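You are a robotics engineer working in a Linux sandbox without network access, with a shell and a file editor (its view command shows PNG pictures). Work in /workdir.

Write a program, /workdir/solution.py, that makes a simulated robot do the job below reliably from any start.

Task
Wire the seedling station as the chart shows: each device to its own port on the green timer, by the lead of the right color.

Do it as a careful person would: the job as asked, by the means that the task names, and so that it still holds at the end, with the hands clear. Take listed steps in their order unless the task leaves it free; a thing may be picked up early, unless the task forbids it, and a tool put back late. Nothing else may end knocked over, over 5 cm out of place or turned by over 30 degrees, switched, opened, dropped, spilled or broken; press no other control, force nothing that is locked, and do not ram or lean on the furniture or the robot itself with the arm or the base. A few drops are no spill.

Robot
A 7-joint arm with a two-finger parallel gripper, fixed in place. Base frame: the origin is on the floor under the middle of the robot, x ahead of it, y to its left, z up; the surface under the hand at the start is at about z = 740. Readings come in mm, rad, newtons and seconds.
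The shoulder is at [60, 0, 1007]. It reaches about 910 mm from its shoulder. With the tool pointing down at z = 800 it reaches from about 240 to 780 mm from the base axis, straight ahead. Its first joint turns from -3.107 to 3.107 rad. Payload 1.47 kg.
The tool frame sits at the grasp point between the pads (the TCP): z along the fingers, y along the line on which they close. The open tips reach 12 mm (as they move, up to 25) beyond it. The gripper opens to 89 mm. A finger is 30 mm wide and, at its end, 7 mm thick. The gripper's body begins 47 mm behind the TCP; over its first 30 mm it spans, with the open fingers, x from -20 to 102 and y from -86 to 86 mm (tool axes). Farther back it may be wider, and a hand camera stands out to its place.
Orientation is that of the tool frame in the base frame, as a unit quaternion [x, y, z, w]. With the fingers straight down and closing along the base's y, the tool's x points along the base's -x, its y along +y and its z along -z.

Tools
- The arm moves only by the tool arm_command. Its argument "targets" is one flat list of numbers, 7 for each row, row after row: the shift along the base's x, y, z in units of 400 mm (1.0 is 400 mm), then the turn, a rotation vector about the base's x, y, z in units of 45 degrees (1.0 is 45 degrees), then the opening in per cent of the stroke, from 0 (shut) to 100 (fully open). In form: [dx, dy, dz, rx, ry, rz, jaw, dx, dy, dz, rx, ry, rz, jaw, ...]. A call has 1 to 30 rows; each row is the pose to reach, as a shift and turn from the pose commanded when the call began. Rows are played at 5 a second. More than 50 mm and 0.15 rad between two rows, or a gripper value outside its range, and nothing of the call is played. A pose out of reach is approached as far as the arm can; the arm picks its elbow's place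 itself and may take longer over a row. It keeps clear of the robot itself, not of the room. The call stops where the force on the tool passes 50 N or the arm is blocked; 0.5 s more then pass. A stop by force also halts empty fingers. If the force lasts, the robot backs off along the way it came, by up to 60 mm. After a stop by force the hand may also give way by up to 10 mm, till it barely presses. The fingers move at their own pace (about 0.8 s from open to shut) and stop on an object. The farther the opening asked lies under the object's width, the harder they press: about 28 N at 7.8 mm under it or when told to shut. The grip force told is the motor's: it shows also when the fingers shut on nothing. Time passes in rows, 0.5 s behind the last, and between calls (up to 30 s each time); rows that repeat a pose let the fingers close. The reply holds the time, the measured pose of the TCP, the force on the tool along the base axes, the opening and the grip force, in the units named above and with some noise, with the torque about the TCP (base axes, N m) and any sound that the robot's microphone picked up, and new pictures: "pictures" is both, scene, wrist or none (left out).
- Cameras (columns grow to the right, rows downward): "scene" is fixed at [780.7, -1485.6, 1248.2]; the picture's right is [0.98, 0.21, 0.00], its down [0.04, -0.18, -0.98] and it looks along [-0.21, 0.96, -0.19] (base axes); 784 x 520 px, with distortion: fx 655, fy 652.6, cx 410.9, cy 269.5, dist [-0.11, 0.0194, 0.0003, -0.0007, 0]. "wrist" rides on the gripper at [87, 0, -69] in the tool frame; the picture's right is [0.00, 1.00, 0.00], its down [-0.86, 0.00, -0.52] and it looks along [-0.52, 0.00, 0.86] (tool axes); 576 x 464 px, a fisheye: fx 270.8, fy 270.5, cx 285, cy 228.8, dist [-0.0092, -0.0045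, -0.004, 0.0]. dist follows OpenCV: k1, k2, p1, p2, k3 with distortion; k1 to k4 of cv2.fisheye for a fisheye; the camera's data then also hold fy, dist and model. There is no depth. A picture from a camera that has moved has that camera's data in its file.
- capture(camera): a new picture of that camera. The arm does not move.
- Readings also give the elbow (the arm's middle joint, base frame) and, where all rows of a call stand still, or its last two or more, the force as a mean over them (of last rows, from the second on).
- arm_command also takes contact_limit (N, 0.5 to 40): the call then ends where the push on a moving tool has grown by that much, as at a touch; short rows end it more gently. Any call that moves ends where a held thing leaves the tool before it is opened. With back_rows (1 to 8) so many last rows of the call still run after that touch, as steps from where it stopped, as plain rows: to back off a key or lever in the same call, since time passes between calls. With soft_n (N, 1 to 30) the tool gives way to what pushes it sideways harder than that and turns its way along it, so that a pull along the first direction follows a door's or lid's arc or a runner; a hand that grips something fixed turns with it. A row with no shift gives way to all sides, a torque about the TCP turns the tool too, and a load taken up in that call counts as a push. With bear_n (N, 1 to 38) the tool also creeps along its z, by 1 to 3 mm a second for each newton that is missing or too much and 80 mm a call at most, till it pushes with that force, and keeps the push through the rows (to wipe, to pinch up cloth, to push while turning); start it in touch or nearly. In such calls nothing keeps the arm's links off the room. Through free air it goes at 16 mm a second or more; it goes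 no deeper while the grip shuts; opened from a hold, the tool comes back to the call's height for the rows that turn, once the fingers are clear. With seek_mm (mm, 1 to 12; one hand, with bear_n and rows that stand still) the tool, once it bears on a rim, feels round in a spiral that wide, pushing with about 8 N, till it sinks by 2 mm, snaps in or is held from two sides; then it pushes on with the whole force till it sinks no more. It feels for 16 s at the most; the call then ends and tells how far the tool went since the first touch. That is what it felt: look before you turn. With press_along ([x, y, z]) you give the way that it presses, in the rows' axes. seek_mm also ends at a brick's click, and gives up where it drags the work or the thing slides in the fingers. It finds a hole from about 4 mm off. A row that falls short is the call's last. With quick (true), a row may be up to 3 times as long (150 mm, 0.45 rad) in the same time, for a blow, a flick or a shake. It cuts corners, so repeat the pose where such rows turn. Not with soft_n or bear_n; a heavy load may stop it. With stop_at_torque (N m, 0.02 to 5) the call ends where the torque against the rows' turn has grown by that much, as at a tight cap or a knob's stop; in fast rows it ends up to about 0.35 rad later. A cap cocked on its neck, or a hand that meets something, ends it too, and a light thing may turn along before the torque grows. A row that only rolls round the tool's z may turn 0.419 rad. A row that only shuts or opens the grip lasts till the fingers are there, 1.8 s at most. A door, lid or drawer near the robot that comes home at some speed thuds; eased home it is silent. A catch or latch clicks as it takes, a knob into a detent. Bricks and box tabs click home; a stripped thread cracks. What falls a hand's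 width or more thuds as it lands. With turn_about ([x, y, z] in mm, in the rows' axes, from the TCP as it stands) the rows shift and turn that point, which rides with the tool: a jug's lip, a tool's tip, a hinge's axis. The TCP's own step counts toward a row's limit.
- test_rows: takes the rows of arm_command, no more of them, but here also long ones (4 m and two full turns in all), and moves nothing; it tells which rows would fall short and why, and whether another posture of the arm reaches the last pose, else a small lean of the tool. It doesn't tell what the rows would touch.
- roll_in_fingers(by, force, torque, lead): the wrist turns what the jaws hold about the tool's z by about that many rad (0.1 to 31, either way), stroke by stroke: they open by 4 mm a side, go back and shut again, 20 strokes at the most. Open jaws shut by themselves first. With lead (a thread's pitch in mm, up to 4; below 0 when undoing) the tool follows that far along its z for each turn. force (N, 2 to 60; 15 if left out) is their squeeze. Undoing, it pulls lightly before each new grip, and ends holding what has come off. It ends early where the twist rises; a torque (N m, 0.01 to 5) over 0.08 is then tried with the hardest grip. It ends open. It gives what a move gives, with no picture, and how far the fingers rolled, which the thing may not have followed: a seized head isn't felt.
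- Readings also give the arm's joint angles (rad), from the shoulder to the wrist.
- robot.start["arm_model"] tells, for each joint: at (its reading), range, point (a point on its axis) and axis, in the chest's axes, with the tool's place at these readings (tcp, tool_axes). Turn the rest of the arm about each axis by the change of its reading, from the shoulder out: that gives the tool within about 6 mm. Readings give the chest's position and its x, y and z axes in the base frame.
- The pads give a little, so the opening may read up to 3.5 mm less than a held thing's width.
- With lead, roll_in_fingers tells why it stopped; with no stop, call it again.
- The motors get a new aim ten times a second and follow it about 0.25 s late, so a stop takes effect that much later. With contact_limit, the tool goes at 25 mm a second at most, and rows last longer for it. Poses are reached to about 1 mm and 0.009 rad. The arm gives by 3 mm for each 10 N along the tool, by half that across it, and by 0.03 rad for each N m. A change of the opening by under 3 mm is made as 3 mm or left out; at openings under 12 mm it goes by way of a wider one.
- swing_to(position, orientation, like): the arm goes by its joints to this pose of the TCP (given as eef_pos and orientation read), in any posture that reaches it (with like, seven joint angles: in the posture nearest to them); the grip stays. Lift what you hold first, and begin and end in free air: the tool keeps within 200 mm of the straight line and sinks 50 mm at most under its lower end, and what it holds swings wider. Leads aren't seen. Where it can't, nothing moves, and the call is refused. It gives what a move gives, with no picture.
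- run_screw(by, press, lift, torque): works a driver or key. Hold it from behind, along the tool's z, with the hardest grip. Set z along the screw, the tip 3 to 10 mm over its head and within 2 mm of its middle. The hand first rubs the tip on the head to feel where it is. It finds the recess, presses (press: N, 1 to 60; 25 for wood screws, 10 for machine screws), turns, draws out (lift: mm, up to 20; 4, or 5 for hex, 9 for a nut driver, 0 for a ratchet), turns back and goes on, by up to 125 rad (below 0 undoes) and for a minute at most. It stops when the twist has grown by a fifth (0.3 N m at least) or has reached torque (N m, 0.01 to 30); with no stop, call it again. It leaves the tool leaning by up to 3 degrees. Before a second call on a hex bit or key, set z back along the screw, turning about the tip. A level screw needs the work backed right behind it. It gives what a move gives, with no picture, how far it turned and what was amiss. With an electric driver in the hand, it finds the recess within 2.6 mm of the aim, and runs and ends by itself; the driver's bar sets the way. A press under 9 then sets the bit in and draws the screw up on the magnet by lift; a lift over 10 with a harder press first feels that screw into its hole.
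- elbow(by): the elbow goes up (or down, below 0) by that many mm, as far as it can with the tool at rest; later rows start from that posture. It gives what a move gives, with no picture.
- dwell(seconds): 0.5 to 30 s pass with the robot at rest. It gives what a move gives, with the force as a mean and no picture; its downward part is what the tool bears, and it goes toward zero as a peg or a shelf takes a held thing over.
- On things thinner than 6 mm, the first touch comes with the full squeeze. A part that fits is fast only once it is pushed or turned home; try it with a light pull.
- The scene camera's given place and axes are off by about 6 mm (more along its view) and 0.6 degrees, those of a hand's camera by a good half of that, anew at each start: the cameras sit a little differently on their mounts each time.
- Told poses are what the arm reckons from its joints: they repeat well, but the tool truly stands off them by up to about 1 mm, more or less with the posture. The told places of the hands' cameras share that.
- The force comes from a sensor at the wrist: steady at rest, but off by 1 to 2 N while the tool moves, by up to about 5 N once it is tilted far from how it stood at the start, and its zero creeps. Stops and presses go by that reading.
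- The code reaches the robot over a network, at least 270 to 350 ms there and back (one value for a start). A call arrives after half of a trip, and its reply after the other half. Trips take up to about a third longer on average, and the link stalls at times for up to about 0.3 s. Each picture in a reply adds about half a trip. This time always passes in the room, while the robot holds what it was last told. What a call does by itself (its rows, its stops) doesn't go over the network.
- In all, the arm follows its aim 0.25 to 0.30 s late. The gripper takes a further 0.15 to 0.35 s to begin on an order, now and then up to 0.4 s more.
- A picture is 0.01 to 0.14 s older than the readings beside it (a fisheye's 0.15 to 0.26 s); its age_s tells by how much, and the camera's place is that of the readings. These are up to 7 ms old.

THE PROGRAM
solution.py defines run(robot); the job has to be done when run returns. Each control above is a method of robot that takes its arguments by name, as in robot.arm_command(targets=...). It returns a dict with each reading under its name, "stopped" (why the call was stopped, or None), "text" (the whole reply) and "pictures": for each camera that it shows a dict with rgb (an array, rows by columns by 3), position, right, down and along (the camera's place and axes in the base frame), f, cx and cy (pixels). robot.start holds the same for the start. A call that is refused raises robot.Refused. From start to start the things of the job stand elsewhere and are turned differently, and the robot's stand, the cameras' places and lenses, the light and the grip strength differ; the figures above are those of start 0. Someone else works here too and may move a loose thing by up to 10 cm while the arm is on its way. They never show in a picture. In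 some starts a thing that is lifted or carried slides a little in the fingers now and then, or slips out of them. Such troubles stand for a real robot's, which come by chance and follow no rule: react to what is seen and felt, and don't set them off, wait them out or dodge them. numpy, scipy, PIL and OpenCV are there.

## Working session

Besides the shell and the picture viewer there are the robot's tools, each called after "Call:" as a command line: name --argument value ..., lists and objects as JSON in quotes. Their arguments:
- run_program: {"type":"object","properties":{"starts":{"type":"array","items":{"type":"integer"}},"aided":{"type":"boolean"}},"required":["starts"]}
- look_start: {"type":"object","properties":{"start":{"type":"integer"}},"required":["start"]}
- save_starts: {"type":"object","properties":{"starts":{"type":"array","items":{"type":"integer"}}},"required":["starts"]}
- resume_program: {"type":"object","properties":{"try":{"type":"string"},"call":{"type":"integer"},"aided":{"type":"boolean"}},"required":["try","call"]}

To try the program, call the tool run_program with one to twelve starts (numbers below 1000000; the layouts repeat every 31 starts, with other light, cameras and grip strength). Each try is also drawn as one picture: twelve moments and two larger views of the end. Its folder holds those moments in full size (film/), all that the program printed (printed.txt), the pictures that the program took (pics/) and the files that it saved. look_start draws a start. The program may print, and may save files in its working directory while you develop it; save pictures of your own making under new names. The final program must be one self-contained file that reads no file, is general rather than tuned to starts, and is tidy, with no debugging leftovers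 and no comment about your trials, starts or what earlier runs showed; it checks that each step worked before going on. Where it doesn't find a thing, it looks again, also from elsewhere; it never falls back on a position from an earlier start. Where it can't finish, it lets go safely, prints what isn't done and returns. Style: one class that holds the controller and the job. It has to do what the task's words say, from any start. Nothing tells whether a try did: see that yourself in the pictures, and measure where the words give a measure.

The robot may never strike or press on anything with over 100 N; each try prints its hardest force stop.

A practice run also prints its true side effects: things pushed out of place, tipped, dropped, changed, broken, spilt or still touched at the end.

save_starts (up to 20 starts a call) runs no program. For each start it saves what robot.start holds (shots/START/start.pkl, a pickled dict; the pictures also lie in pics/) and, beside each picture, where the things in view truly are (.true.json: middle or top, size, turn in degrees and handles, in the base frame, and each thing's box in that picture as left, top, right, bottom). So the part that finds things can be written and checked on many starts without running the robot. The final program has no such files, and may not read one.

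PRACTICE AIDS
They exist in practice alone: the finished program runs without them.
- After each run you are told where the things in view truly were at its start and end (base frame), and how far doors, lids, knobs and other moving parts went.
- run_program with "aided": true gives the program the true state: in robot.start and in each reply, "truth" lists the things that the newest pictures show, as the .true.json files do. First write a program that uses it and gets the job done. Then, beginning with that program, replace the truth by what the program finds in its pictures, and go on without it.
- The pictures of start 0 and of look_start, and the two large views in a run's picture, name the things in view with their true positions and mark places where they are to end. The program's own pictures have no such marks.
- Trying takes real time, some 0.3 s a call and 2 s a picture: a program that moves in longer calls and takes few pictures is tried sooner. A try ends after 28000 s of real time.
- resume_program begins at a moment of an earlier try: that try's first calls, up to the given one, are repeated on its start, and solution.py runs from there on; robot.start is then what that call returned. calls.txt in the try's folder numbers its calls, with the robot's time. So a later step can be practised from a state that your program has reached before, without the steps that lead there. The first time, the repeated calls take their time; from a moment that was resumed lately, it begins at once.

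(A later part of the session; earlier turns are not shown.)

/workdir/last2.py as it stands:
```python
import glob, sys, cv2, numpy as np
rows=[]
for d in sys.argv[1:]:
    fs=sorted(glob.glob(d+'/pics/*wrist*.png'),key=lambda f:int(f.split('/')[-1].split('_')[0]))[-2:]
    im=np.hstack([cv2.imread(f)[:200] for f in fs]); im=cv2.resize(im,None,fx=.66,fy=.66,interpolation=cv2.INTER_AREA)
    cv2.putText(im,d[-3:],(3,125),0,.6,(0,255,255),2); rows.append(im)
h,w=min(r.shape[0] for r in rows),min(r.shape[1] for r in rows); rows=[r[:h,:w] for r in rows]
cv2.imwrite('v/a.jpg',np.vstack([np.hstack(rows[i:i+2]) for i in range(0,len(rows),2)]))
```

Call:
run_program --starts '[620,621,622,623,624,625,626,627,628,629,630,636]'

```text
start 620: the program ran to its end; ended at 875 s after 310 calls; force stops 0; side effects: none; picture: runs/041_start620/film.png
truly, at the start (base frame, mm): red lead middle [569.0, 125.0, 742.0]; red plug middle [653.0, 254.0, 748.0], turned -42.0 degrees; red plug middle [689.0, 222.0, 748.0], turned -42.0 degrees; yellow lead middle [107.0, 658.0, 744.0]; yellow plug middle [203.0, 716.0, 748.0], turned -66.0 degrees; yellow plug middle [222.0, 673.0, 748.0], turned -73.0 degrees; blue lead middle [724.0, 12.0, 743.0]; blue plug middle [732.0, 126.0, 748.0], turned -17.0 degrees; blue plug middle [778.0, 113.0, 748.0], turned -17.0 degrees; white lead middle [18.0, 657.0, 743.0]; white plug middle [95.0, 792.0, 748.0], turned -39.0 degrees; white plug middle [129.0, 761.0, 748.0], turned -40.0 degrees
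truly, at the end (base frame, mm): red lead middle [249.0, 393.0, 763.0]; red plug middle [182.0, 558.0, 780.0], turned -43.0 degrees; red plug middle [404.0, 336.0, 780.0], turned -45.0 degrees; yellow lead middle [240.0, 390.0, 762.0]; yellow plug middle [238.0, 502.0, 780.0], turned -45.0 degrees; yellow plug middle [330.0, 409.0, 780.0], turned -46.0 degrees; blue lead middle [346.0, 259.0, 760.0]; blue plug middle [459.0, 280.0, 780.0], turned -46.0 degrees; blue plug middle [367.0, 372.0, 780.0], turned -45.0 degrees; white lead middle [341.0, 314.0, 778.0]; white plug middle [516.0, 223.0, 780.0], turned 135.0 degrees; white plug middle [294.0, 447.0, 780.0], turned 135.0 degrees

start 621: the program ran to its end; ended at 812 s after 308 calls; force stops 0; side effects: none; picture: runs/041_start621/film.png
truly, at the start (base frame, mm): red lead middle [673.0, 119.0, 742.0]; red plug middle [773.0, 241.0, 748.0], turned -60.0 degrees; red plug middle [797.0, 200.0, 748.0], turned -60.0 degrees; yellow lead middle [76.0, 541.0, 743.0]; yellow plug middle [177.0, 595.0, 748.0], turned -74.0 degrees; yellow plug middle [190.0, 549.0, 748.0], turned -74.0 degrees; blue lead middle [739.0, -38.0, 743.0]; blue plug middle [795.0, 62.0, 748.0], turned -41.0 degrees; blue plug middle [831.0, 30.0, 748.0], turned -41.0 degrees; white lead middle [146.0, 632.0, 742.0]; white plug middle [291.0, 683.0, 748.0], turned -80.0 degrees; white plug middle [300.0, 635.0, 748.0], turned -80.0 degrees
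truly, at the end (base frame, mm): red lead middle [310.0, 312.0, 761.0]; red plug middle [252.0, 488.0, 780.0], turned -45.0 degrees; red plug middle [475.0, 266.0, 780.0], turned -45.0 degrees; yellow lead middle [289.0, 319.0, 758.0]; yellow plug middle [401.0, 339.0, 780.0], turned -45.0 degrees; yellow plug middle [309.0, 432.0, 780.0], turned -45.0 degrees; blue lead middle [418.0, 189.0, 759.0]; blue plug middle [529.0, 209.0, 780.0], turned -46.0 degrees; blue plug middle [438.0, 303.0, 780.0], turned -45.0 degrees; white lead middle [387.0, 206.0, 758.0]; white plug middle [587.0, 153.0, 780.0], turned -46.0 degrees; white plug middle [364.0, 376.0, 780.0], turned -45.0 degrees

start 622: the program ran to its end; ended at 1047 s after 367 calls; force stops 0; side effects: none; picture: runs/041_start622/film.png
truly, at the start (base frame, mm): red lead middle [459.0, -385.0, 744.0]; red plug middle [579.0, -301.0, 748.0], turned -109.0 degrees; red plug middle [564.0, -346.0, 748.0], turned -109.0 degrees; yellow lead middle [439.0, 241.0, 743.0]; yellow plug middle [545.0, 265.0, 748.0], turned -79.0 degrees; yellow plug middle [554.0, 218.0, 748.0], turned -79.0 degrees; blue lead middle [431.0, -487.0, 743.0]; blue plug middle [546.0, -485.0, 748.0], turned -101.0 degrees; blue plug middle [536.0, -532.0, 748.0], turned -101.0 degrees; white lead middle [478.0, 329.0, 742.0]; white plug middle [626.0, 317.0, 748.0], turned -94.0 degrees; white plug middle [623.0, 269.0, 748.0], turned -94.0 degrees
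truly, at the end (base frame, mm): red lead middle [363.0, -12.0, 766.0]; red plug middle [424.0, 167.0, 780.0], turned -90.0 degrees; red plug middle [424.0, -148.0, 780.0], turned -91.0 degrees; yellow lead middle [348.0, 2.0, 761.0]; yellow plug middle [423.0, 86.0, 780.0], turned -87.0 degrees; yellow plug middle [424.0, -44.0, 780.0], turned -90.0 degrees; blue lead middle [328.0, -160.0, 760.0]; blue plug middle [422.0, -227.0, 780.0], turned -91.0 degrees; blue plug middle [422.0, -96.0, 780.0], turned -89.0 degrees; white lead middle [318.0, -136.0, 759.0]; white plug middle [424.0, -307.0, 780.0], turned -90.0 degrees; white plug middle [424.0, 8.0, 780.0], turned -90.0 degrees

start 623: the program ran to its end; ended at 869 s after 321 calls; force stops 0; side effects: none; picture: runs/041_start623/film.png
truly, at the start (base frame, mm): red lead middle [628.0, 85.0, 743.0]; red plug middle [716.0, 216.0, 748.0], turned -73.0 degrees; red plug middle [730.0, 170.0, 748.0], turned -73.0 degrees; yellow lead middle [218.0, 594.0, 743.0]; yellow plug middle [304.0, 669.0, 748.0], turned -61.0 degrees; yellow plug middle [327.0, 627.0, 748.0], turned -61.0 degrees; blue lead middle [698.0, 20.0, 743.0]; blue plug middle [767.0, 112.0, 748.0], turned -49.0 degrees; blue plug middle [798.0, 75.0, 748.0], turned -49.0 degrees; white lead middle [83.0, 522.0, 742.0]; white plug middle [115.0, 672.0, 748.0], turned -21.0 degrees; white plug middle [160.0, 655.0, 748.0], turned -21.0 degrees; wiring chart middle [781.0, 430.0, 873.0], turned -43.0 degrees
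truly, at the end (base frame, mm): red lead middle [315.0, 309.0, 763.0]; red plug middle [252.0, 488.0, 780.0], turned -44.0 degrees; red plug middle [474.0, 266.0, 779.0], turned -47.0 degrees; yellow lead middle [287.0, 329.0, 760.0]; yellow plug middle [400.0, 339.0, 780.0], turned -45.0 degrees; yellow plug middle [308.0, 431.0, 780.0], turned -44.0 degrees; blue lead middle [418.0, 189.0, 758.0]; blue plug middle [530.0, 210.0, 779.0], turned -46.0 degrees; blue plug middle [437.0, 301.0, 780.0], turned -45.0 degrees; white lead middle [388.0, 200.0, 758.0]; white plug middle [586.0, 153.0, 780.0], turned -45.0 degrees; white plug middle [364.0, 376.0, 779.0], turned -45.0 degrees

start 624: the program ran to its end; ended at 869 s after 330 calls; force stops 0; side effects: none; picture: runs/041_start624/film.png
truly, at the start (base frame, mm): red lead middle [584.0, 148.0, 743.0]; red plug middle [651.0, 288.0, 748.0], turned -34.0 degrees; red plug middle [690.0, 260.0, 748.0], turned -34.0 degrees; yellow lead middle [163.0, 655.0, 748.0]; yellow plug middle [214.0, 751.0, 748.0], turned -31.0 degrees; yellow plug middle [255.0, 726.0, 748.0], turned -31.0 degrees; blue lead middle [581.0, 40.0, 744.0]; blue plug middle [678.0, 98.0, 748.0], turned -68.0 degrees; blue plug middle [695.0, 57.0, 748.0], turned -71.0 degrees; white lead middle [-12.0, 542.0, 740.0]; white plug middle [78.0, 666.0, 748.0], turned -45.0 degrees; white plug middle [112.0, 632.0, 748.0], turned -45.0 degrees
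truly, at the end (base frame, mm): red lead middle [221.0, 375.0, 761.0]; red plug middle [181.0, 559.0, 779.0], turned 135.0 degrees; red plug middle [404.0, 337.0, 779.0], turned 134.0 degrees; yellow lead middle [237.0, 386.0, 763.0]; yellow plug middle [237.0, 502.0, 780.0], turned -44.0 degrees; yellow plug middle [331.0, 410.0, 780.0], turned 135.0 degrees; blue lead middle [349.0, 260.0, 759.0]; blue plug middle [459.0, 280.0, 779.0], turned -46.0 degrees; blue plug middle [367.0, 373.0, 780.0], turned -45.0 degrees; white lead middle [330.0, 263.0, 760.0]; white plug middle [517.0, 224.0, 779.0], turned -45.0 degrees; white plug middle [294.0, 447.0, 780.0], turned -45.0 degrees

start 625: the program ran to its end; ended at 1159 s after 435 calls; force stops 0; side effects: none; picture: runs/041_start625/film.png
truly, at the start (base frame, mm): red lead middle [689.0, 133.0, 743.0]; red plug middle [752.0, 273.0, 748.0], turned -33.0 degrees; red plug middle [792.0, 246.0, 748.0], turned -33.0 degrees; yellow lead middle [224.0, 590.0, 743.0]; yellow plug middle [309.0, 664.0, 748.0], turned -56.0 degrees; yellow plug middle [336.0, 624.0, 748.0], turned -56.0 degrees; blue lead middle [697.0, 18.0, 743.0]; blue plug middle [803.0, 61.0, 748.0], turned -80.0 degrees; blue plug middle [811.0, 14.0, 748.0], turned -80.0 degrees; white lead middle [143.0, 712.0, 742.0]; white plug middle [276.0, 788.0, 748.0], turned -69.0 degrees; white plug middle [293.0, 743.0, 748.0], turned -69.0 degrees
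truly, at the end (base frame, mm): red lead middle [332.0, 338.0, 755.0]; red plug middle [509.0, 301.0, 779.0], turned -46.0 degrees; red plug middle [287.0, 524.0, 780.0], turned -22.0 degrees; yellow lead middle [347.0, 354.0, 767.0]; yellow plug middle [344.0, 467.0, 780.0], turned -44.0 degrees; yellow plug middle [436.0, 374.0, 780.0], turned -46.0 degrees; blue lead middle [455.0, 223.0, 759.0]; blue plug middle [566.0, 245.0, 780.0], turned -46.0 degrees; blue plug middle [473.0, 337.0, 780.0], turned -45.0 degrees; white lead middle [424.0, 240.0, 759.0]; white plug middle [623.0, 189.0, 780.0], turned -45.0 degrees; white plug middle [399.0, 411.0, 780.0], turned -46.0 degrees

start 626: the program ran to its end; ended at 767 s after 306 calls; force stops 0; side effects: none; picture: runs/041_start626/film.png
truly, at the start (base frame, mm): red lead middle [570.0, 164.0, 742.0]; red plug middle [649.0, 300.0, 748.0], turned -51.0 degrees; red plug middle [679.0, 263.0, 748.0], turned -51.0 degrees; yellow lead middle [68.0, 628.0, 742.0]; yellow plug middle [163.0, 694.0, 748.0], turned -71.0 degrees; yellow plug middle [179.0, 649.0, 748.0], turned -71.0 degrees; blue lead middle [643.0, -20.0, 743.0]; blue plug middle [656.0, 93.0, 748.0], turned -19.0 degrees; blue plug middle [701.0, 78.0, 748.0], turned -19.0 degrees; white lead middle [-103.0, 642.0, 742.0]; white plug middle [34.0, 711.0, 748.0], turned -72.0 degrees; white plug middle [49.0, 665.0, 748.0], turned -72.0 degrees; wiring chart middle [654.0, 545.0, 873.0], turned -50.0 degrees
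truly, at the end (base frame, mm): red lead middle [185.0, 338.0, 755.0]; red plug middle [369.0, 301.0, 780.0], turned -45.0 degrees; red plug middle [146.0, 523.0, 780.0], turned -44.0 degrees; yellow lead middle [213.0, 350.0, 767.0]; yellow plug middle [203.0, 467.0, 780.0], turned -45.0 degrees; yellow plug middle [295.0, 375.0, 780.0], turned -45.0 degrees; blue lead middle [311.0, 225.0, 760.0]; blue plug middle [425.0, 245.0, 780.0], turned -45.0 degrees; blue plug middle [332.0, 338.0, 780.0], turned -45.0 degrees; white lead middle [288.0, 234.0, 761.0]; white plug middle [481.0, 189.0, 780.0], turned -45.0 degrees; white plug middle [258.0, 411.0, 780.0], turned -45.0 degrees

start 627: the program ran to its end; ended at 892 s after 354 calls; force stops 0; side effects: none; picture: runs/041_start627/film.png
truly, at the start (base frame, mm): red lead middle [688.0, 21.0, 743.0]; red plug middle [702.0, 177.0, 748.0], turned -18.0 degrees; red plug middle [754.0, 159.0, 749.0], turned -16.0 degrees; yellow lead middle [222.0, 574.0, 743.0]; yellow plug middle [291.0, 658.0, 748.0], turned -41.0 degrees; yellow plug middle [327.0, 627.0, 748.0], turned -41.0 degrees; blue lead middle [700.0, 78.0, 744.0]; blue plug middle [802.0, 133.0, 748.0], turned -73.0 degrees; blue plug middle [813.0, 84.0, 748.0], turned -73.0 degrees; white lead middle [77.0, 647.0, 742.0]; white plug middle [169.0, 770.0, 748.0], turned -46.0 degrees; white plug middle [202.0, 735.0, 748.0], turned -46.0 degrees
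truly, at the end (base frame, mm): red lead middle [277.0, 287.0, 758.0]; red plug middle [475.0, 266.0, 780.0], turned 135.0 degrees; red plug middle [252.0, 489.0, 780.0], turned 135.0 degrees; yellow lead middle [313.0, 317.0, 765.0]; yellow plug middle [309.0, 431.0, 780.0], turned -43.0 degrees; yellow plug middle [401.0, 339.0, 780.0], turned -45.0 degrees; blue lead middle [420.0, 189.0, 758.0]; blue plug middle [530.0, 210.0, 780.0], turned -46.0 degrees; blue plug middle [437.0, 302.0, 780.0], turned -45.0 degrees; white lead middle [389.0, 205.0, 759.0]; white plug middle [587.0, 154.0, 780.0], turned -45.0 degrees; white plug middle [364.0, 376.0, 780.0], turned -45.0 degrees

start 628: the program ran to its end; ended at 953 s after 354 calls; force stops 0; side effects: none; picture: runs/041_start628/film.png
truly, at the start (base frame, mm): red lead middle [655.0, 152.0, 742.0]; red plug middle [747.0, 276.0, 748.0], turned -46.0 degrees; red plug middle [780.0, 242.0, 748.0], turned -46.0 degrees; yellow lead middle [188.0, 645.0, 745.0]; yellow plug middle [280.0, 710.0, 749.0], turned -69.0 degrees; yellow plug middle [298.0, 674.0, 748.0], turned -64.0 degrees; blue lead middle [688.0, 21.0, 743.0]; blue plug middle [719.0, 131.0, 748.0], turned -28.0 degrees; blue plug middle [762.0, 109.0, 748.0], turned -28.0 degrees; white lead middle [180.0, 639.0, 743.0]; white plug middle [210.0, 790.0, 748.0], turned -22.0 degrees; white plug middle [255.0, 774.0, 748.0], turned -21.0 degrees
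truly, at the end (base frame, mm): red lead middle [304.0, 384.0, 755.0]; red plug middle [474.0, 337.0, 780.0], turned -46.0 degrees; red plug middle [252.0, 559.0, 780.0], turned -44.0 degrees; yellow lead middle [295.0, 399.0, 759.0]; yellow plug middle [309.0, 501.0, 780.0], turned -42.0 degrees; yellow plug middle [401.0, 410.0, 779.0], turned -46.0 degrees; blue lead middle [417.0, 260.0, 759.0]; blue plug middle [530.0, 280.0, 780.0], turned -46.0 degrees; blue plug middle [438.0, 373.0, 779.0], turned -45.0 degrees; white lead middle [391.0, 312.0, 771.0]; white plug middle [365.0, 447.0, 780.0], turned -44.0 degrees; white plug middle [587.0, 224.0, 780.0], turned -45.0 degrees

start 629: the program ran to its end; ended at 925 s after 355 calls; force stops 0; side effects: none; picture: runs/041_start629/film.png
truly, at the start (base frame, mm): red lead middle [603.0, 78.0, 799.0]; red plug middle [680.0, 169.0, 750.0], turned -51.0 degrees; red plug middle [712.0, 133.0, 748.0], turned -51.0 degrees; yellow lead middle [174.0, 598.0, 743.0]; yellow plug middle [270.0, 661.0, 748.0], turned -69.0 degrees; yellow plug middle [287.0, 617.0, 748.0], turned -69.0 degrees; blue lead middle [640.0, 42.0, 743.0]; blue plug middle [741.0, 96.0, 748.0], turned -74.0 degrees; blue plug middle [754.0, 50.0, 748.0], turned -74.0 degrees; white lead middle [45.0, 586.0, 742.0]; white plug middle [126.0, 717.0, 748.0], turned -41.0 degrees; white plug middle [162.0, 686.0, 748.0], turned -41.0 degrees; wiring chart middle [704.0, 418.0, 873.0], turned -57.0 degrees
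truly, at the end (base frame, mm): red lead middle [270.0, 285.0, 761.0]; red plug middle [438.0, 231.0, 780.0], turned 31.0 degrees; red plug middle [217.0, 453.0, 780.0], turned -32.0 degrees; yellow lead middle [254.0, 285.0, 757.0]; yellow plug middle [366.0, 304.0, 780.0], turned -45.0 degrees; yellow plug middle [273.0, 397.0, 780.0], turned -45.0 degrees; blue lead middle [383.0, 157.0, 759.0]; blue plug middle [495.0, 175.0, 780.0], turned -45.0 degrees; blue plug middle [403.0, 267.0, 780.0], turned -45.0 degrees; white lead middle [364.0, 158.0, 760.0]; white plug middle [551.0, 117.0, 780.0], turned -45.0 degrees; white plug middle [329.0, 341.0, 780.0], turned -45.0 degrees

start 630: the program ran to its end; ended at 1134 s after 415 calls; force stops 0; side effects: none; picture: runs/041_start630/film.png
truly, at the start (base frame, mm): red lead middle [650.0, 177.0, 743.0]; red plug middle [691.0, 325.0, 748.0], turned -25.0 degrees; red plug middle [735.0, 304.0, 748.0], turned -25.0 degrees; yellow lead middle [183.0, 642.0, 745.0]; yellow plug middle [217.0, 738.0, 748.0], turned -12.0 degrees; yellow plug middle [264.0, 728.0, 748.0], turned -12.0 degrees; blue lead middle [695.0, 184.0, 744.0]; blue plug middle [800.0, 240.0, 748.0], turned -69.0 degrees; blue plug middle [804.0, 191.0, 748.0], turned -71.0 degrees; white lead middle [45.0, 641.0, 742.0]; white plug middle [97.0, 786.0, 748.0], turned -29.0 degrees; white plug middle [139.0, 763.0, 748.0], turned -29.0 degrees
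truly, at the end (base frame, mm): red lead middle [222.0, 375.0, 759.0]; red plug middle [181.0, 559.0, 780.0], turned 135.0 degrees; red plug middle [403.0, 336.0, 780.0], turned 134.0 degrees; yellow lead middle [254.0, 449.0, 768.0]; yellow plug middle [238.0, 503.0, 780.0], turned -45.0 degrees; yellow plug middle [331.0, 410.0, 780.0], turned -45.0 degrees; blue lead middle [350.0, 259.0, 762.0]; blue plug middle [459.0, 280.0, 780.0], turned -46.0 degrees; blue plug middle [366.0, 372.0, 780.0], turned -45.0 degrees; white lead middle [330.0, 261.0, 760.0]; white plug middle [517.0, 224.0, 780.0], turned -45.0 degrees; white plug middle [293.0, 446.0, 780.0], turned -44.0 degrees

start 636: the program ran to its end; ended at 1328 s after 477 calls; force stops 0; side effects: none; picture: runs/041_start636/film.png
truly, at the start (base frame, mm): red lead middle [611.0, 234.0, 820.0]; red plug middle [687.0, 269.0, 748.0], turned -72.0 degrees; yellow lead middle [164.0, 568.0, 743.0]; yellow plug middle [207.0, 671.0, 748.0], turned -28.0 degrees; yellow plug middle [249.0, 648.0, 748.0], turned -28.0 degrees; blue lead middle [726.0, 178.0, 743.0]; blue plug middle [834.0, 214.0, 748.0], turned -84.0 degrees; blue plug middle [839.0, 166.0, 748.0], turned -84.0 degrees; white lead middle [60.0, 697.0, 742.0]; white plug middle [174.0, 800.0, 748.0], turned -57.0 degrees; white plug middle [200.0, 760.0, 748.0], turned -57.0 degrees
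truly, at the end (base frame, mm): red lead middle [238.0, 332.0, 760.0]; red plug middle [217.0, 524.0, 779.0], turned 51.0 degrees; red plug middle [439.0, 301.0, 779.0], turned -46.0 degrees; yellow lead middle [301.0, 395.0, 757.0]; yellow plug middle [273.0, 467.0, 780.0], turned -44.0 degrees; yellow plug middle [366.0, 375.0, 780.0], turned -45.0 degrees; blue lead middle [382.0, 225.0, 759.0]; blue plug middle [495.0, 245.0, 780.0], turned -46.0 degrees; blue plug middle [402.0, 338.0, 780.0], turned -45.0 degrees; white lead middle [366.0, 227.0, 759.0]; white plug middle [552.0, 189.0, 780.0], turned -46.0 degrees; white plug middle [329.0, 411.0, 780.0], turned -44.0 degrees
```

```bash
cd /workdir && cat runs/041*/printed.txt | wc -c && python last2.py runs/041*
```

```text
0
```

View /workdir/v/a.jpg

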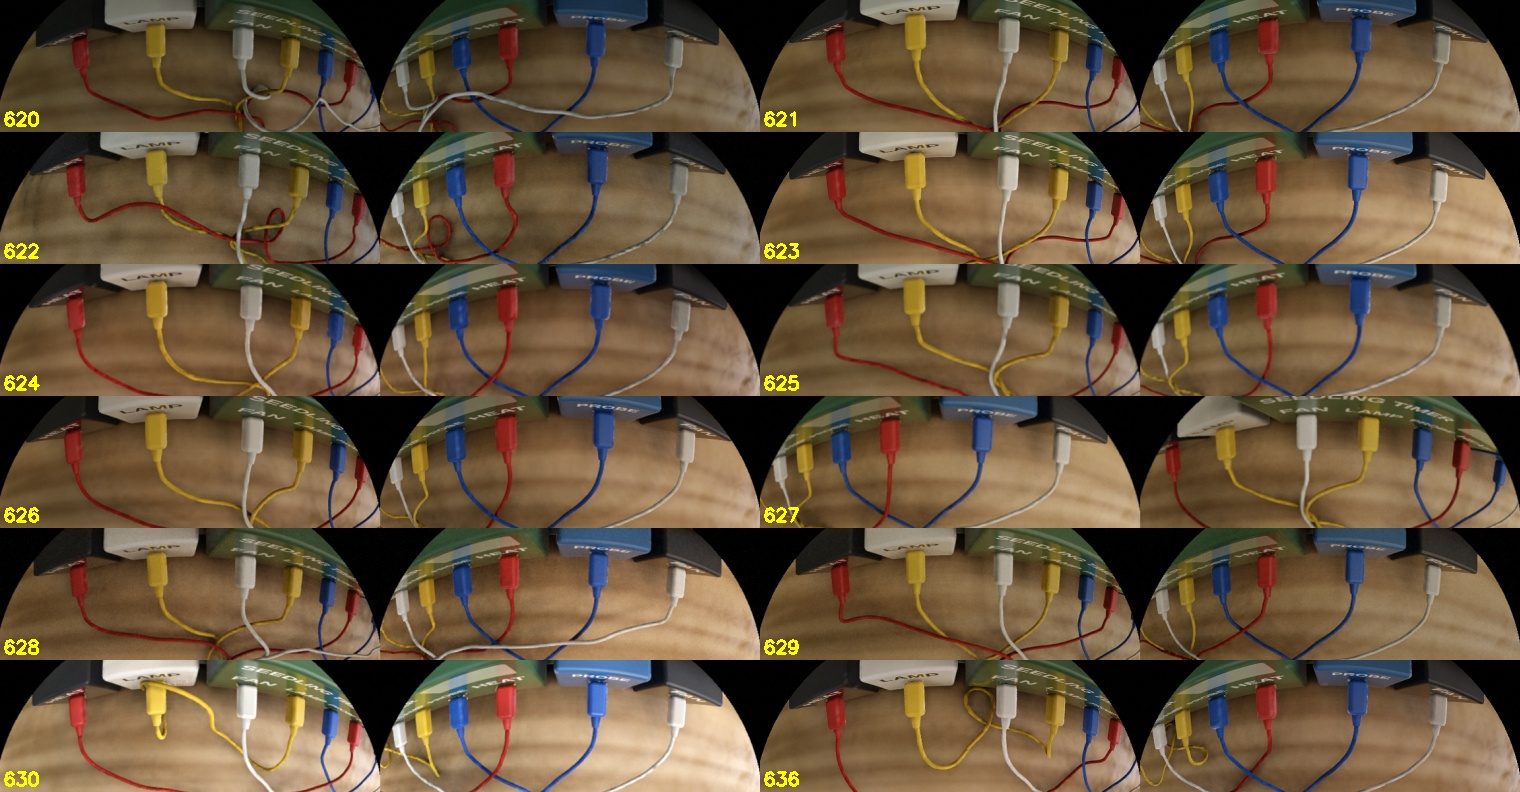

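Call:
run_program --starts '[631,632,633,634,635,637,638,639,640,641,642,644]'

```text
start 631: the program ran to its end; ended at 853 s after 336 calls; force stops 0; side effects: none; picture: runs/042_start631/film.png
truly, at the start (base frame, mm): red lead middle [663.0, 36.0, 742.0]; red plug middle [768.0, 153.0, 748.0], turned -64.0 degrees; red plug middle [789.0, 110.0, 748.0], turned -64.0 degrees; yellow lead middle [192.0, 477.0, 743.0]; yellow plug middle [227.0, 586.0, 748.0], turned -30.0 degrees; yellow plug middle [269.0, 562.0, 748.0], turned -30.0 degrees; blue lead middle [772.0, 0.0, 743.0]; blue plug middle [839.0, 92.0, 748.0], turned -48.0 degrees; blue plug middle [871.0, 56.0, 748.0], turned -48.0 degrees; white lead middle [135.0, 687.0, 742.0]; white plug middle [283.0, 727.0, 748.0], turned -84.0 degrees; white plug middle [288.0, 680.0, 748.0], turned -84.0 degrees
truly, at the end (base frame, mm): red lead middle [335.0, 274.0, 769.0]; red plug middle [288.0, 453.0, 780.0], turned -45.0 degrees; red plug middle [510.0, 230.0, 780.0], turned -45.0 degrees; yellow lead middle [353.0, 276.0, 765.0]; yellow plug middle [344.0, 395.0, 780.0], turned -42.0 degrees; yellow plug middle [437.0, 304.0, 780.0], turned -45.0 degrees; blue lead middle [453.0, 155.0, 762.0]; blue plug middle [566.0, 175.0, 780.0], turned -45.0 degrees; blue plug middle [473.0, 266.0, 780.0], turned -45.0 degrees; white lead middle [427.0, 161.0, 763.0]; white plug middle [622.0, 117.0, 780.0], turned -45.0 degrees; white plug middle [400.0, 340.0, 780.0], turned -45.0 degrees

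start 632: the program ran to its end; ended at 852 s after 325 calls; force stops 0; side effects: none; picture: runs/042_start632/film.png
truly, at the start (base frame, mm): red lead middle [650.0, 46.0, 742.0]; red plug middle [711.0, 174.0, 748.0], turned -16.0 degrees; red plug middle [757.0, 161.0, 748.0], turned -16.0 degrees; yellow lead middle [205.0, 558.0, 742.0]; yellow plug middle [264.0, 651.0, 748.0], turned -37.0 degrees; yellow plug middle [302.0, 623.0, 748.0], turned -37.0 degrees; blue lead middle [670.0, -22.0, 743.0]; blue plug middle [735.0, 71.0, 748.0], turned -47.0 degrees; blue plug middle [768.0, 36.0, 748.0], turned -47.0 degrees; white lead middle [110.0, 573.0, 742.0]; white plug middle [146.0, 722.0, 748.0], turned -23.0 degrees; white plug middle [190.0, 703.0, 748.0], turned -23.0 degrees
truly, at the end (base frame, mm): red lead middle [326.0, 326.0, 764.0]; red plug middle [252.0, 488.0, 780.0], turned -44.0 degrees; red plug middle [475.0, 266.0, 780.0], turned -45.0 degrees; yellow lead middle [314.0, 318.0, 763.0]; yellow plug middle [309.0, 432.0, 780.0], turned -44.0 degrees; yellow plug middle [401.0, 339.0, 780.0], turned -45.0 degrees; blue lead middle [417.0, 191.0, 761.0]; blue plug middle [530.0, 210.0, 780.0], turned -46.0 degrees; blue plug middle [438.0, 302.0, 780.0], turned -45.0 degrees; white lead middle [391.0, 198.0, 759.0]; white plug middle [587.0, 153.0, 780.0], turned -45.0 degrees; white plug middle [364.0, 376.0, 780.0], turned -45.0 degrees

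start 633: the program ran to its end; ended at 1018 s after 392 calls; force stops 0; side effects: red lead is still touched; picture: runs/042_start633/film.png
truly, at the start (base frame, mm): red lead middle [556.0, 61.0, 743.0]; red plug middle [629.0, 197.0, 748.0], turned -38.0 degrees; red plug middle [667.0, 167.0, 748.0], turned -38.0 degrees; yellow lead middle [58.0, 542.0, 743.0]; yellow plug middle [129.0, 632.0, 748.0], turned -50.0 degrees; yellow plug middle [159.0, 595.0, 748.0], turned -50.0 degrees; blue lead middle [657.0, -17.0, 743.0]; blue plug middle [704.0, 88.0, 748.0], turned -36.0 degrees; blue plug middle [743.0, 60.0, 748.0], turned -36.0 degrees; white lead middle [-62.0, 669.0, 742.0]; white plug middle [68.0, 751.0, 748.0], turned -67.0 degrees; white plug middle [87.0, 707.0, 748.0], turned -67.0 degrees
truly, at the end (base frame, mm): red lead middle [210.0, 286.0, 757.0]; red plug middle [182.0, 488.0, 780.0], turned -44.0 degrees; red plug middle [403.0, 265.0, 779.0], turned -46.0 degrees; yellow lead middle [242.0, 315.0, 767.0]; yellow plug middle [238.0, 432.0, 780.0], turned -44.0 degrees; yellow plug middle [330.0, 339.0, 780.0], turned -45.0 degrees; blue lead middle [346.0, 188.0, 760.0]; blue plug middle [460.0, 210.0, 780.0], turned -46.0 degrees; blue plug middle [367.0, 302.0, 780.0], turned -45.0 degrees; white lead middle [318.0, 200.0, 766.0]; white plug middle [516.0, 152.0, 780.0], turned -45.0 degrees; white plug middle [294.0, 376.0, 780.0], turned -45.0 degrees

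start 634: the program ran to its end; ended at 848 s after 328 calls; force stops 0; side effects: none; picture: runs/042_start634/film.png
truly, at the start (base frame, mm): red lead middle [654.0, 35.0, 742.0]; red plug middle [765.0, 148.0, 748.0], turned -71.0 degrees; red plug middle [781.0, 103.0, 748.0], turned -71.0 degrees; yellow lead middle [220.0, 536.0, 743.0]; yellow plug middle [282.0, 632.0, 748.0], turned -45.0 degrees; yellow plug middle [316.0, 598.0, 748.0], turned -45.0 degrees; blue lead middle [746.0, -99.0, 743.0]; blue plug middle [797.0, 3.0, 748.0], turned -39.0 degrees; blue plug middle [834.0, -27.0, 748.0], turned -39.0 degrees; white lead middle [102.0, 491.0, 742.0]; white plug middle [175.0, 627.0, 748.0], turned -37.0 degrees; white plug middle [213.0, 598.0, 748.0], turned -37.0 degrees
truly, at the end (base frame, mm): red lead middle [325.0, 270.0, 758.0]; red plug middle [510.0, 231.0, 780.0], turned -45.0 degrees; red plug middle [287.0, 453.0, 780.0], turned -45.0 degrees; yellow lead middle [325.0, 287.0, 760.0]; yellow plug middle [437.0, 304.0, 780.0], turned -45.0 degrees; yellow plug middle [344.0, 396.0, 780.0], turned -45.0 degrees; blue lead middle [453.0, 154.0, 760.0]; blue plug middle [565.0, 174.0, 780.0], turned -46.0 degrees; blue plug middle [473.0, 267.0, 780.0], turned -45.0 degrees; white lead middle [436.0, 157.0, 761.0]; white plug middle [622.0, 118.0, 780.0], turned -45.0 degrees; white plug middle [400.0, 341.0, 780.0], turned -45.0 degrees

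start 635: the program ran to its end; ended at 839 s after 317 calls; force stops 0; side effects: none; picture: runs/042_start635/film.png
truly, at the start (base frame, mm): red lead middle [621.0, -63.0, 742.0]; red plug middle [700.0, 69.0, 748.0], turned -40.0 degrees; red plug middle [737.0, 38.0, 748.0], turned -40.0 degrees; yellow lead middle [247.0, 575.0, 743.0]; yellow plug middle [330.0, 654.0, 748.0], turned -59.0 degrees; yellow plug middle [355.0, 613.0, 748.0], turned -59.0 degrees; blue lead middle [803.0, -61.0, 743.0]; blue plug middle [846.0, 45.0, 748.0], turned -34.0 degrees; blue plug middle [886.0, 18.0, 748.0], turned -34.0 degrees; white lead middle [59.0, 558.0, 742.0]; white plug middle [179.0, 654.0, 748.0], turned -60.0 degrees; white plug middle [203.0, 613.0, 748.0], turned -60.0 degrees
truly, at the end (base frame, mm): red lead middle [324.0, 265.0, 757.0]; red plug middle [510.0, 230.0, 780.0], turned -46.0 degrees; red plug middle [287.0, 452.0, 780.0], turned -44.0 degrees; yellow lead middle [323.0, 285.0, 758.0]; yellow plug middle [436.0, 303.0, 780.0], turned -45.0 degrees; yellow plug middle [344.0, 396.0, 780.0], turned -45.0 degrees; blue lead middle [453.0, 155.0, 760.0]; blue plug middle [566.0, 174.0, 780.0], turned -46.0 degrees; blue plug middle [473.0, 267.0, 780.0], turned -45.0 degrees; white lead middle [438.0, 156.0, 760.0]; white plug middle [623.0, 118.0, 780.0], turned -45.0 degrees; white plug middle [400.0, 340.0, 780.0], turned -44.0 degrees

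start 637: the program ran to its end; ended at 906 s after 328 calls; force stops 0; side effects: none; picture: runs/042_start637/film.png
truly, at the start (base frame, mm): red lead middle [423.0, -445.0, 742.0]; red plug middle [573.0, -403.0, 748.0], turned -93.0 degrees; red plug middle [571.0, -451.0, 748.0], turned -93.0 degrees; yellow lead middle [475.0, 181.0, 744.0]; yellow plug middle [576.0, 223.0, 748.0], turned -71.0 degrees; yellow plug middle [592.0, 177.0, 748.0], turned -71.0 degrees; blue lead middle [323.0, -530.0, 743.0]; blue plug middle [431.0, -568.0, 748.0], turned -121.0 degrees; blue plug middle [406.0, -609.0, 748.0], turned -121.0 degrees; white lead middle [343.0, 277.0, 742.0]; white plug middle [472.0, 359.0, 748.0], turned -67.0 degrees; white plug middle [492.0, 315.0, 748.0], turned -67.0 degrees
truly, at the end (base frame, mm): red lead middle [321.0, -43.0, 756.0]; red plug middle [424.0, -198.0, 780.0], turned -90.0 degrees; red plug middle [423.0, 117.0, 779.0], turned -90.0 degrees; yellow lead middle [337.0, -19.0, 761.0]; yellow plug middle [423.0, 36.0, 780.0], turned -89.0 degrees; yellow plug middle [424.0, -94.0, 780.0], turned 89.0 degrees; blue lead middle [328.0, -210.0, 759.0]; blue plug middle [422.0, -277.0, 780.0], turned -91.0 degrees; blue plug middle [422.0, -146.0, 780.0], turned -90.0 degrees; white lead middle [320.0, -198.0, 761.0]; white plug middle [423.0, -357.0, 780.0], turned -90.0 degrees; white plug middle [423.0, -42.0, 780.0], turned -90.0 degrees

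start 638: the program ran to its end; ended at 1145 s after 427 calls; force stops 0; side effects: none; picture: runs/042_start638/film.png
truly, at the start (base frame, mm): red lead middle [592.0, 102.0, 743.0]; red plug middle [670.0, 238.0, 748.0], turned -49.0 degrees; red plug middle [702.0, 202.0, 748.0], turned -49.0 degrees; yellow lead middle [50.0, 565.0, 743.0]; yellow plug middle [150.0, 621.0, 748.0], turned -73.0 degrees; yellow plug middle [164.0, 575.0, 748.0], turned -73.0 degrees; blue lead middle [637.0, 41.0, 743.0]; blue plug middle [716.0, 125.0, 748.0], turned -56.0 degrees; blue plug middle [743.0, 85.0, 748.0], turned -56.0 degrees; white lead middle [-2.0, 739.0, 742.0]; white plug middle [142.0, 793.0, 748.0], turned -78.0 degrees; white plug middle [151.0, 746.0, 748.0], turned -78.0 degrees
truly, at the end (base frame, mm): red lead middle [255.0, 338.0, 758.0]; red plug middle [439.0, 301.0, 779.0], turned -46.0 degrees; red plug middle [217.0, 524.0, 780.0], turned -44.0 degrees; yellow lead middle [253.0, 355.0, 759.0]; yellow plug middle [365.0, 374.0, 780.0], turned -45.0 degrees; yellow plug middle [273.0, 467.0, 780.0], turned -45.0 degrees; blue lead middle [381.0, 225.0, 760.0]; blue plug middle [495.0, 245.0, 779.0], turned -46.0 degrees; blue plug middle [402.0, 337.0, 780.0], turned -45.0 degrees; white lead middle [366.0, 227.0, 760.0]; white plug middle [552.0, 189.0, 779.0], turned -45.0 degrees; white plug middle [329.0, 411.0, 779.0], turned -44.0 degrees

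start 639: the program ran to its end; ended at 1484 s after 562 calls; force stops 0; side effects: none; picture: runs/042_start639/film.png
truly, at the start (base frame, mm): red lead middle [769.0, 168.0, 744.0]; red plug middle [817.0, 313.0, 748.0], turned -58.0 degrees; red plug middle [842.0, 272.0, 748.0], turned -58.0 degrees; yellow lead middle [192.0, 554.0, 744.0]; yellow plug middle [296.0, 598.0, 748.0], turned -79.0 degrees; yellow plug middle [307.0, 556.0, 748.0], turned -83.0 degrees; blue lead middle [763.0, 40.0, 743.0]; blue plug middle [857.0, 105.0, 748.0], turned -68.0 degrees; blue plug middle [875.0, 61.0, 748.0], turned -68.0 degrees; white lead middle [177.0, 627.0, 742.0]; white plug middle [294.0, 727.0, 748.0], turned -58.0 degrees; white plug middle [318.0, 686.0, 748.0], turned -61.0 degrees
truly, at the end (base frame, mm): red lead middle [412.0, 342.0, 760.0]; red plug middle [581.0, 301.0, 780.0], turned -46.0 degrees; red plug middle [358.0, 523.0, 780.0], turned 136.0 degrees; yellow lead middle [394.0, 358.0, 756.0]; yellow plug middle [507.0, 375.0, 780.0], turned -46.0 degrees; yellow plug middle [415.0, 467.0, 780.0], turned -45.0 degrees; blue lead middle [523.0, 226.0, 760.0]; blue plug middle [636.0, 245.0, 780.0], turned -46.0 degrees; blue plug middle [544.0, 338.0, 780.0], turned -45.0 degrees; white lead middle [502.0, 228.0, 760.0]; white plug middle [693.0, 188.0, 779.0], turned -45.0 degrees; white plug middle [471.0, 411.0, 780.0], turned -45.0 degrees

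start 640: the program ran to its end; ended at 1044 s after 373 calls; force stops 0; side effects: none; picture: runs/042_start640/film.png
truly, at the start (base frame, mm): red lead middle [436.0, -395.0, 742.0]; red plug middle [571.0, -319.0, 748.0], turned -76.0 degrees; red plug middle [582.0, -366.0, 748.0], turned -76.0 degrees; yellow lead middle [484.0, 298.0, 744.0]; yellow plug middle [599.0, 277.0, 748.0], turned -119.0 degrees; yellow plug middle [575.0, 235.0, 748.0], turned -120.0 degrees; blue lead middle [381.0, -486.0, 743.0]; blue plug middle [495.0, -491.0, 748.0], turned -105.0 degrees; blue plug middle [483.0, -538.0, 748.0], turned -105.0 degrees; white lead middle [331.0, 334.0, 742.0]; white plug middle [474.0, 389.0, 748.0], turned -78.0 degrees; white plug middle [484.0, 342.0, 748.0], turned -78.0 degrees
truly, at the end (base frame, mm): red lead middle [326.0, 17.0, 762.0]; red plug middle [423.0, 166.0, 780.0], turned 91.0 degrees; red plug middle [423.0, -148.0, 780.0], turned -91.0 degrees; yellow lead middle [331.0, 24.0, 759.0]; yellow plug middle [424.0, -44.0, 779.0], turned -90.0 degrees; yellow plug middle [423.0, 87.0, 780.0], turned -89.0 degrees; blue lead middle [329.0, -160.0, 760.0]; blue plug middle [423.0, -227.0, 780.0], turned -91.0 degrees; blue plug middle [423.0, -96.0, 780.0], turned -89.0 degrees; white lead middle [320.0, -150.0, 761.0]; white plug middle [423.0, -307.0, 780.0], turned -90.0 degrees; white plug middle [424.0, 8.0, 780.0], turned -90.0 degrees

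start 641: the program ran to its end; ended at 869 s after 330 calls; force stops 0; side effects: none; picture: runs/042_start641/film.png
truly, at the start (base frame, mm): red lead middle [612.0, 119.0, 742.0]; red plug middle [711.0, 237.0, 748.0], turned -49.0 degrees; red plug middle [742.0, 201.0, 748.0], turned -49.0 degrees; yellow lead middle [115.0, 563.0, 743.0]; yellow plug middle [160.0, 669.0, 748.0], turned -35.0 degrees; yellow plug middle [199.0, 641.0, 748.0], turned -35.0 degrees; blue lead middle [813.0, 138.0, 743.0]; blue plug middle [826.0, 252.0, 748.0], turned -19.0 degrees; blue plug middle [872.0, 236.0, 748.0], turned -19.0 degrees; white lead middle [90.0, 651.0, 742.0]; white plug middle [145.0, 786.0, 748.0], turned -18.0 degrees; white plug middle [191.0, 771.0, 748.0], turned -18.0 degrees
truly, at the end (base frame, mm): red lead middle [285.0, 354.0, 764.0]; red plug middle [216.0, 523.0, 779.0], turned -44.0 degrees; red plug middle [439.0, 301.0, 780.0], turned -46.0 degrees; yellow lead middle [278.0, 351.0, 763.0]; yellow plug middle [273.0, 466.0, 780.0], turned -43.0 degrees; yellow plug middle [365.0, 374.0, 780.0], turned -45.0 degrees; blue lead middle [382.0, 225.0, 761.0]; blue plug middle [495.0, 245.0, 779.0], turned -46.0 degrees; blue plug middle [403.0, 338.0, 780.0], turned -45.0 degrees; white lead middle [353.0, 234.0, 758.0]; white plug middle [552.0, 189.0, 779.0], turned -45.0 degrees; white plug middle [329.0, 411.0, 780.0], turned -45.0 degrees

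start 642: the program ran to its end; ended at 1269 s after 456 calls; force stops 0; side effects: none; picture: runs/042_start642/film.png
truly, at the start (base frame, mm): red lead middle [460.0, -238.0, 743.0]; red plug middle [573.0, -143.0, 748.0], turned -100.0 degrees; red plug middle [565.0, -190.0, 748.0], turned -100.0 degrees; yellow lead middle [463.0, 379.0, 744.0]; yellow plug middle [559.0, 426.0, 748.0], turned -64.0 degrees; yellow plug middle [580.0, 383.0, 748.0], turned -64.0 degrees; blue lead middle [353.0, -336.0, 743.0]; blue plug middle [466.0, -318.0, 748.0], turned -93.0 degrees; blue plug middle [464.0, -366.0, 748.0], turned -93.0 degrees; white lead middle [511.0, 589.0, 742.0]; white plug middle [653.0, 530.0, 748.0], turned -122.0 degrees; white plug middle [628.0, 489.0, 748.0], turned -122.0 degrees; wiring chart middle [768.0, -110.0, 873.0], turned -107.0 degrees
truly, at the end (base frame, mm): red lead middle [339.0, 143.0, 758.0]; red plug middle [424.0, 2.0, 780.0], turned -90.0 degrees; red plug middle [424.0, 317.0, 779.0], turned -90.0 degrees; yellow lead middle [357.0, 152.0, 762.0]; yellow plug middle [423.0, 237.0, 779.0], turned -89.0 degrees; yellow plug middle [423.0, 106.0, 779.0], turned 70.0 degrees; blue lead middle [383.0, -4.0, 807.0]; blue plug middle [423.0, -76.0, 780.0], turned -92.0 degrees; blue plug middle [422.0, 53.0, 780.0], turned -78.0 degrees; white lead middle [322.0, 2.0, 756.0]; white plug middle [422.0, -157.0, 780.0], turned -90.0 degrees; white plug middle [424.0, 158.0, 780.0], turned -89.0 degrees

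start 644: the program ran to its end; ended at 943 s after 337 calls; force stops 0; side effects: none; picture: runs/042_start644/film.png
truly, at the start (base frame, mm): red lead middle [457.0, -238.0, 742.0]; red plug middle [611.0, -241.0, 748.0], turned -100.0 degrees; red plug middle [603.0, -288.0, 748.0], turned -100.0 degrees; yellow lead middle [496.0, 395.0, 742.0]; yellow plug middle [600.0, 420.0, 748.0], turned -75.0 degrees; yellow plug middle [612.0, 374.0, 748.0], turned -75.0 degrees; blue lead middle [563.0, -357.0, 743.0]; blue plug middle [678.0, -351.0, 748.0], turned -100.0 degrees; blue plug middle [670.0, -399.0, 748.0], turned -100.0 degrees; white lead middle [470.0, 586.0, 742.0]; white plug middle [611.0, 525.0, 748.0], turned -122.0 degrees; white plug middle [586.0, 485.0, 748.0], turned -122.0 degrees
truly, at the end (base frame, mm): red lead middle [401.0, 149.0, 764.0]; red plug middle [474.0, 317.0, 780.0], turned -90.0 degrees; red plug middle [474.0, 2.0, 780.0], turned -90.0 degrees; yellow lead middle [396.0, 159.0, 762.0]; yellow plug middle [473.0, 236.0, 779.0], turned -88.0 degrees; yellow plug middle [474.0, 106.0, 780.0], turned -90.0 degrees; blue lead middle [379.0, -9.0, 761.0]; blue plug middle [473.0, -77.0, 779.0], turned -91.0 degrees; blue plug middle [474.0, 54.0, 780.0], turned -90.0 degrees; white lead middle [367.0, 21.0, 758.0]; white plug middle [472.0, -157.0, 780.0], turned -90.0 degrees; white plug middle [473.0, 158.0, 780.0], turned -90.0 degrees
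```

```bash
cd /workdir && cmp solution.py solution_v12.py && echo v12 && cat runs/042*/printed.txt | wc -c && python last2.py runs/042* && tail -12 runs/042_start633/calls.txt && ls runs/042_start633/film && for f in $(ls runs/042_start633/pics/*wrist.json | sort -t/ -k4 -n | tail -4); do echo $f $(cut -c1-200 $f); done
```

```text
v12
0
381 984.6 s arm_command
382 986.1 s arm_command
383 987.5 s arm_command
384 989.1 s arm_command
385 991.6 s arm_command
386 1000.4 s arm_command
387 1003.9 s arm_command
388 1008.2 s swing_to
389 1012.3 s arm_command
390 1013.6 s arm_command
391 1016.2 s arm_command
392 1018.1 s arm_command
00_0s.png
01_50s.png
02_82s.png
03_134s.png
04_167s.png
05_247s.png
06_307s.png
07_442s.png
08_551s.png
09_762s.png
10_890s.png
11_1018s.png
runs/042_start633/pics/405_wrist.json {"position": [32.9, 546.7, 1020.4], "right": [-0.9369, 0.3498, 0.0023], "down": [0.3009, 0.8026, 0.515], "along": [0.1783, 0.4831, -0.8573], "f": 270.8, "cx": 285.0, "cy": 228.8, "fy": 270.5, "dist":
runs/042_start633/pics/406_wrist.json {"position": [67.5, 558.1, 871.6], "right": [-1.0, 0.008, 0.0012], "down": [0.0064, 0.691, 0.7228], "along": [0.0049, 0.7228, -0.691], "f": 270.8, "cx": 285.0, "cy": 228.8, "fy": 270.5, "dist": [-0.00
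runs/042_start633/pics/441_wrist.json {"position": [245.7, 400.8, 940.0], "right": [0.7097, -0.7045, -0.0027], "down": [-0.6015, -0.6081, 0.5181], "along": [-0.3666, -0.3661, -0.8553], "f": 270.8, "cx": 285.0, "cy": 228.8, "fy": 270.5, "d
runs/042_start633/pics/442_wrist.json {"position": [431.2, 217.1, 940.0], "right": [0.7099, -0.7044, -0.0034], "down": [-0.6012, -0.6085, 0.518], "along": [-0.367, -0.3656, -0.8553], "f": 270.8, "cx": 285.0, "cy": 228.8, "fy": 270.5, "dis
```

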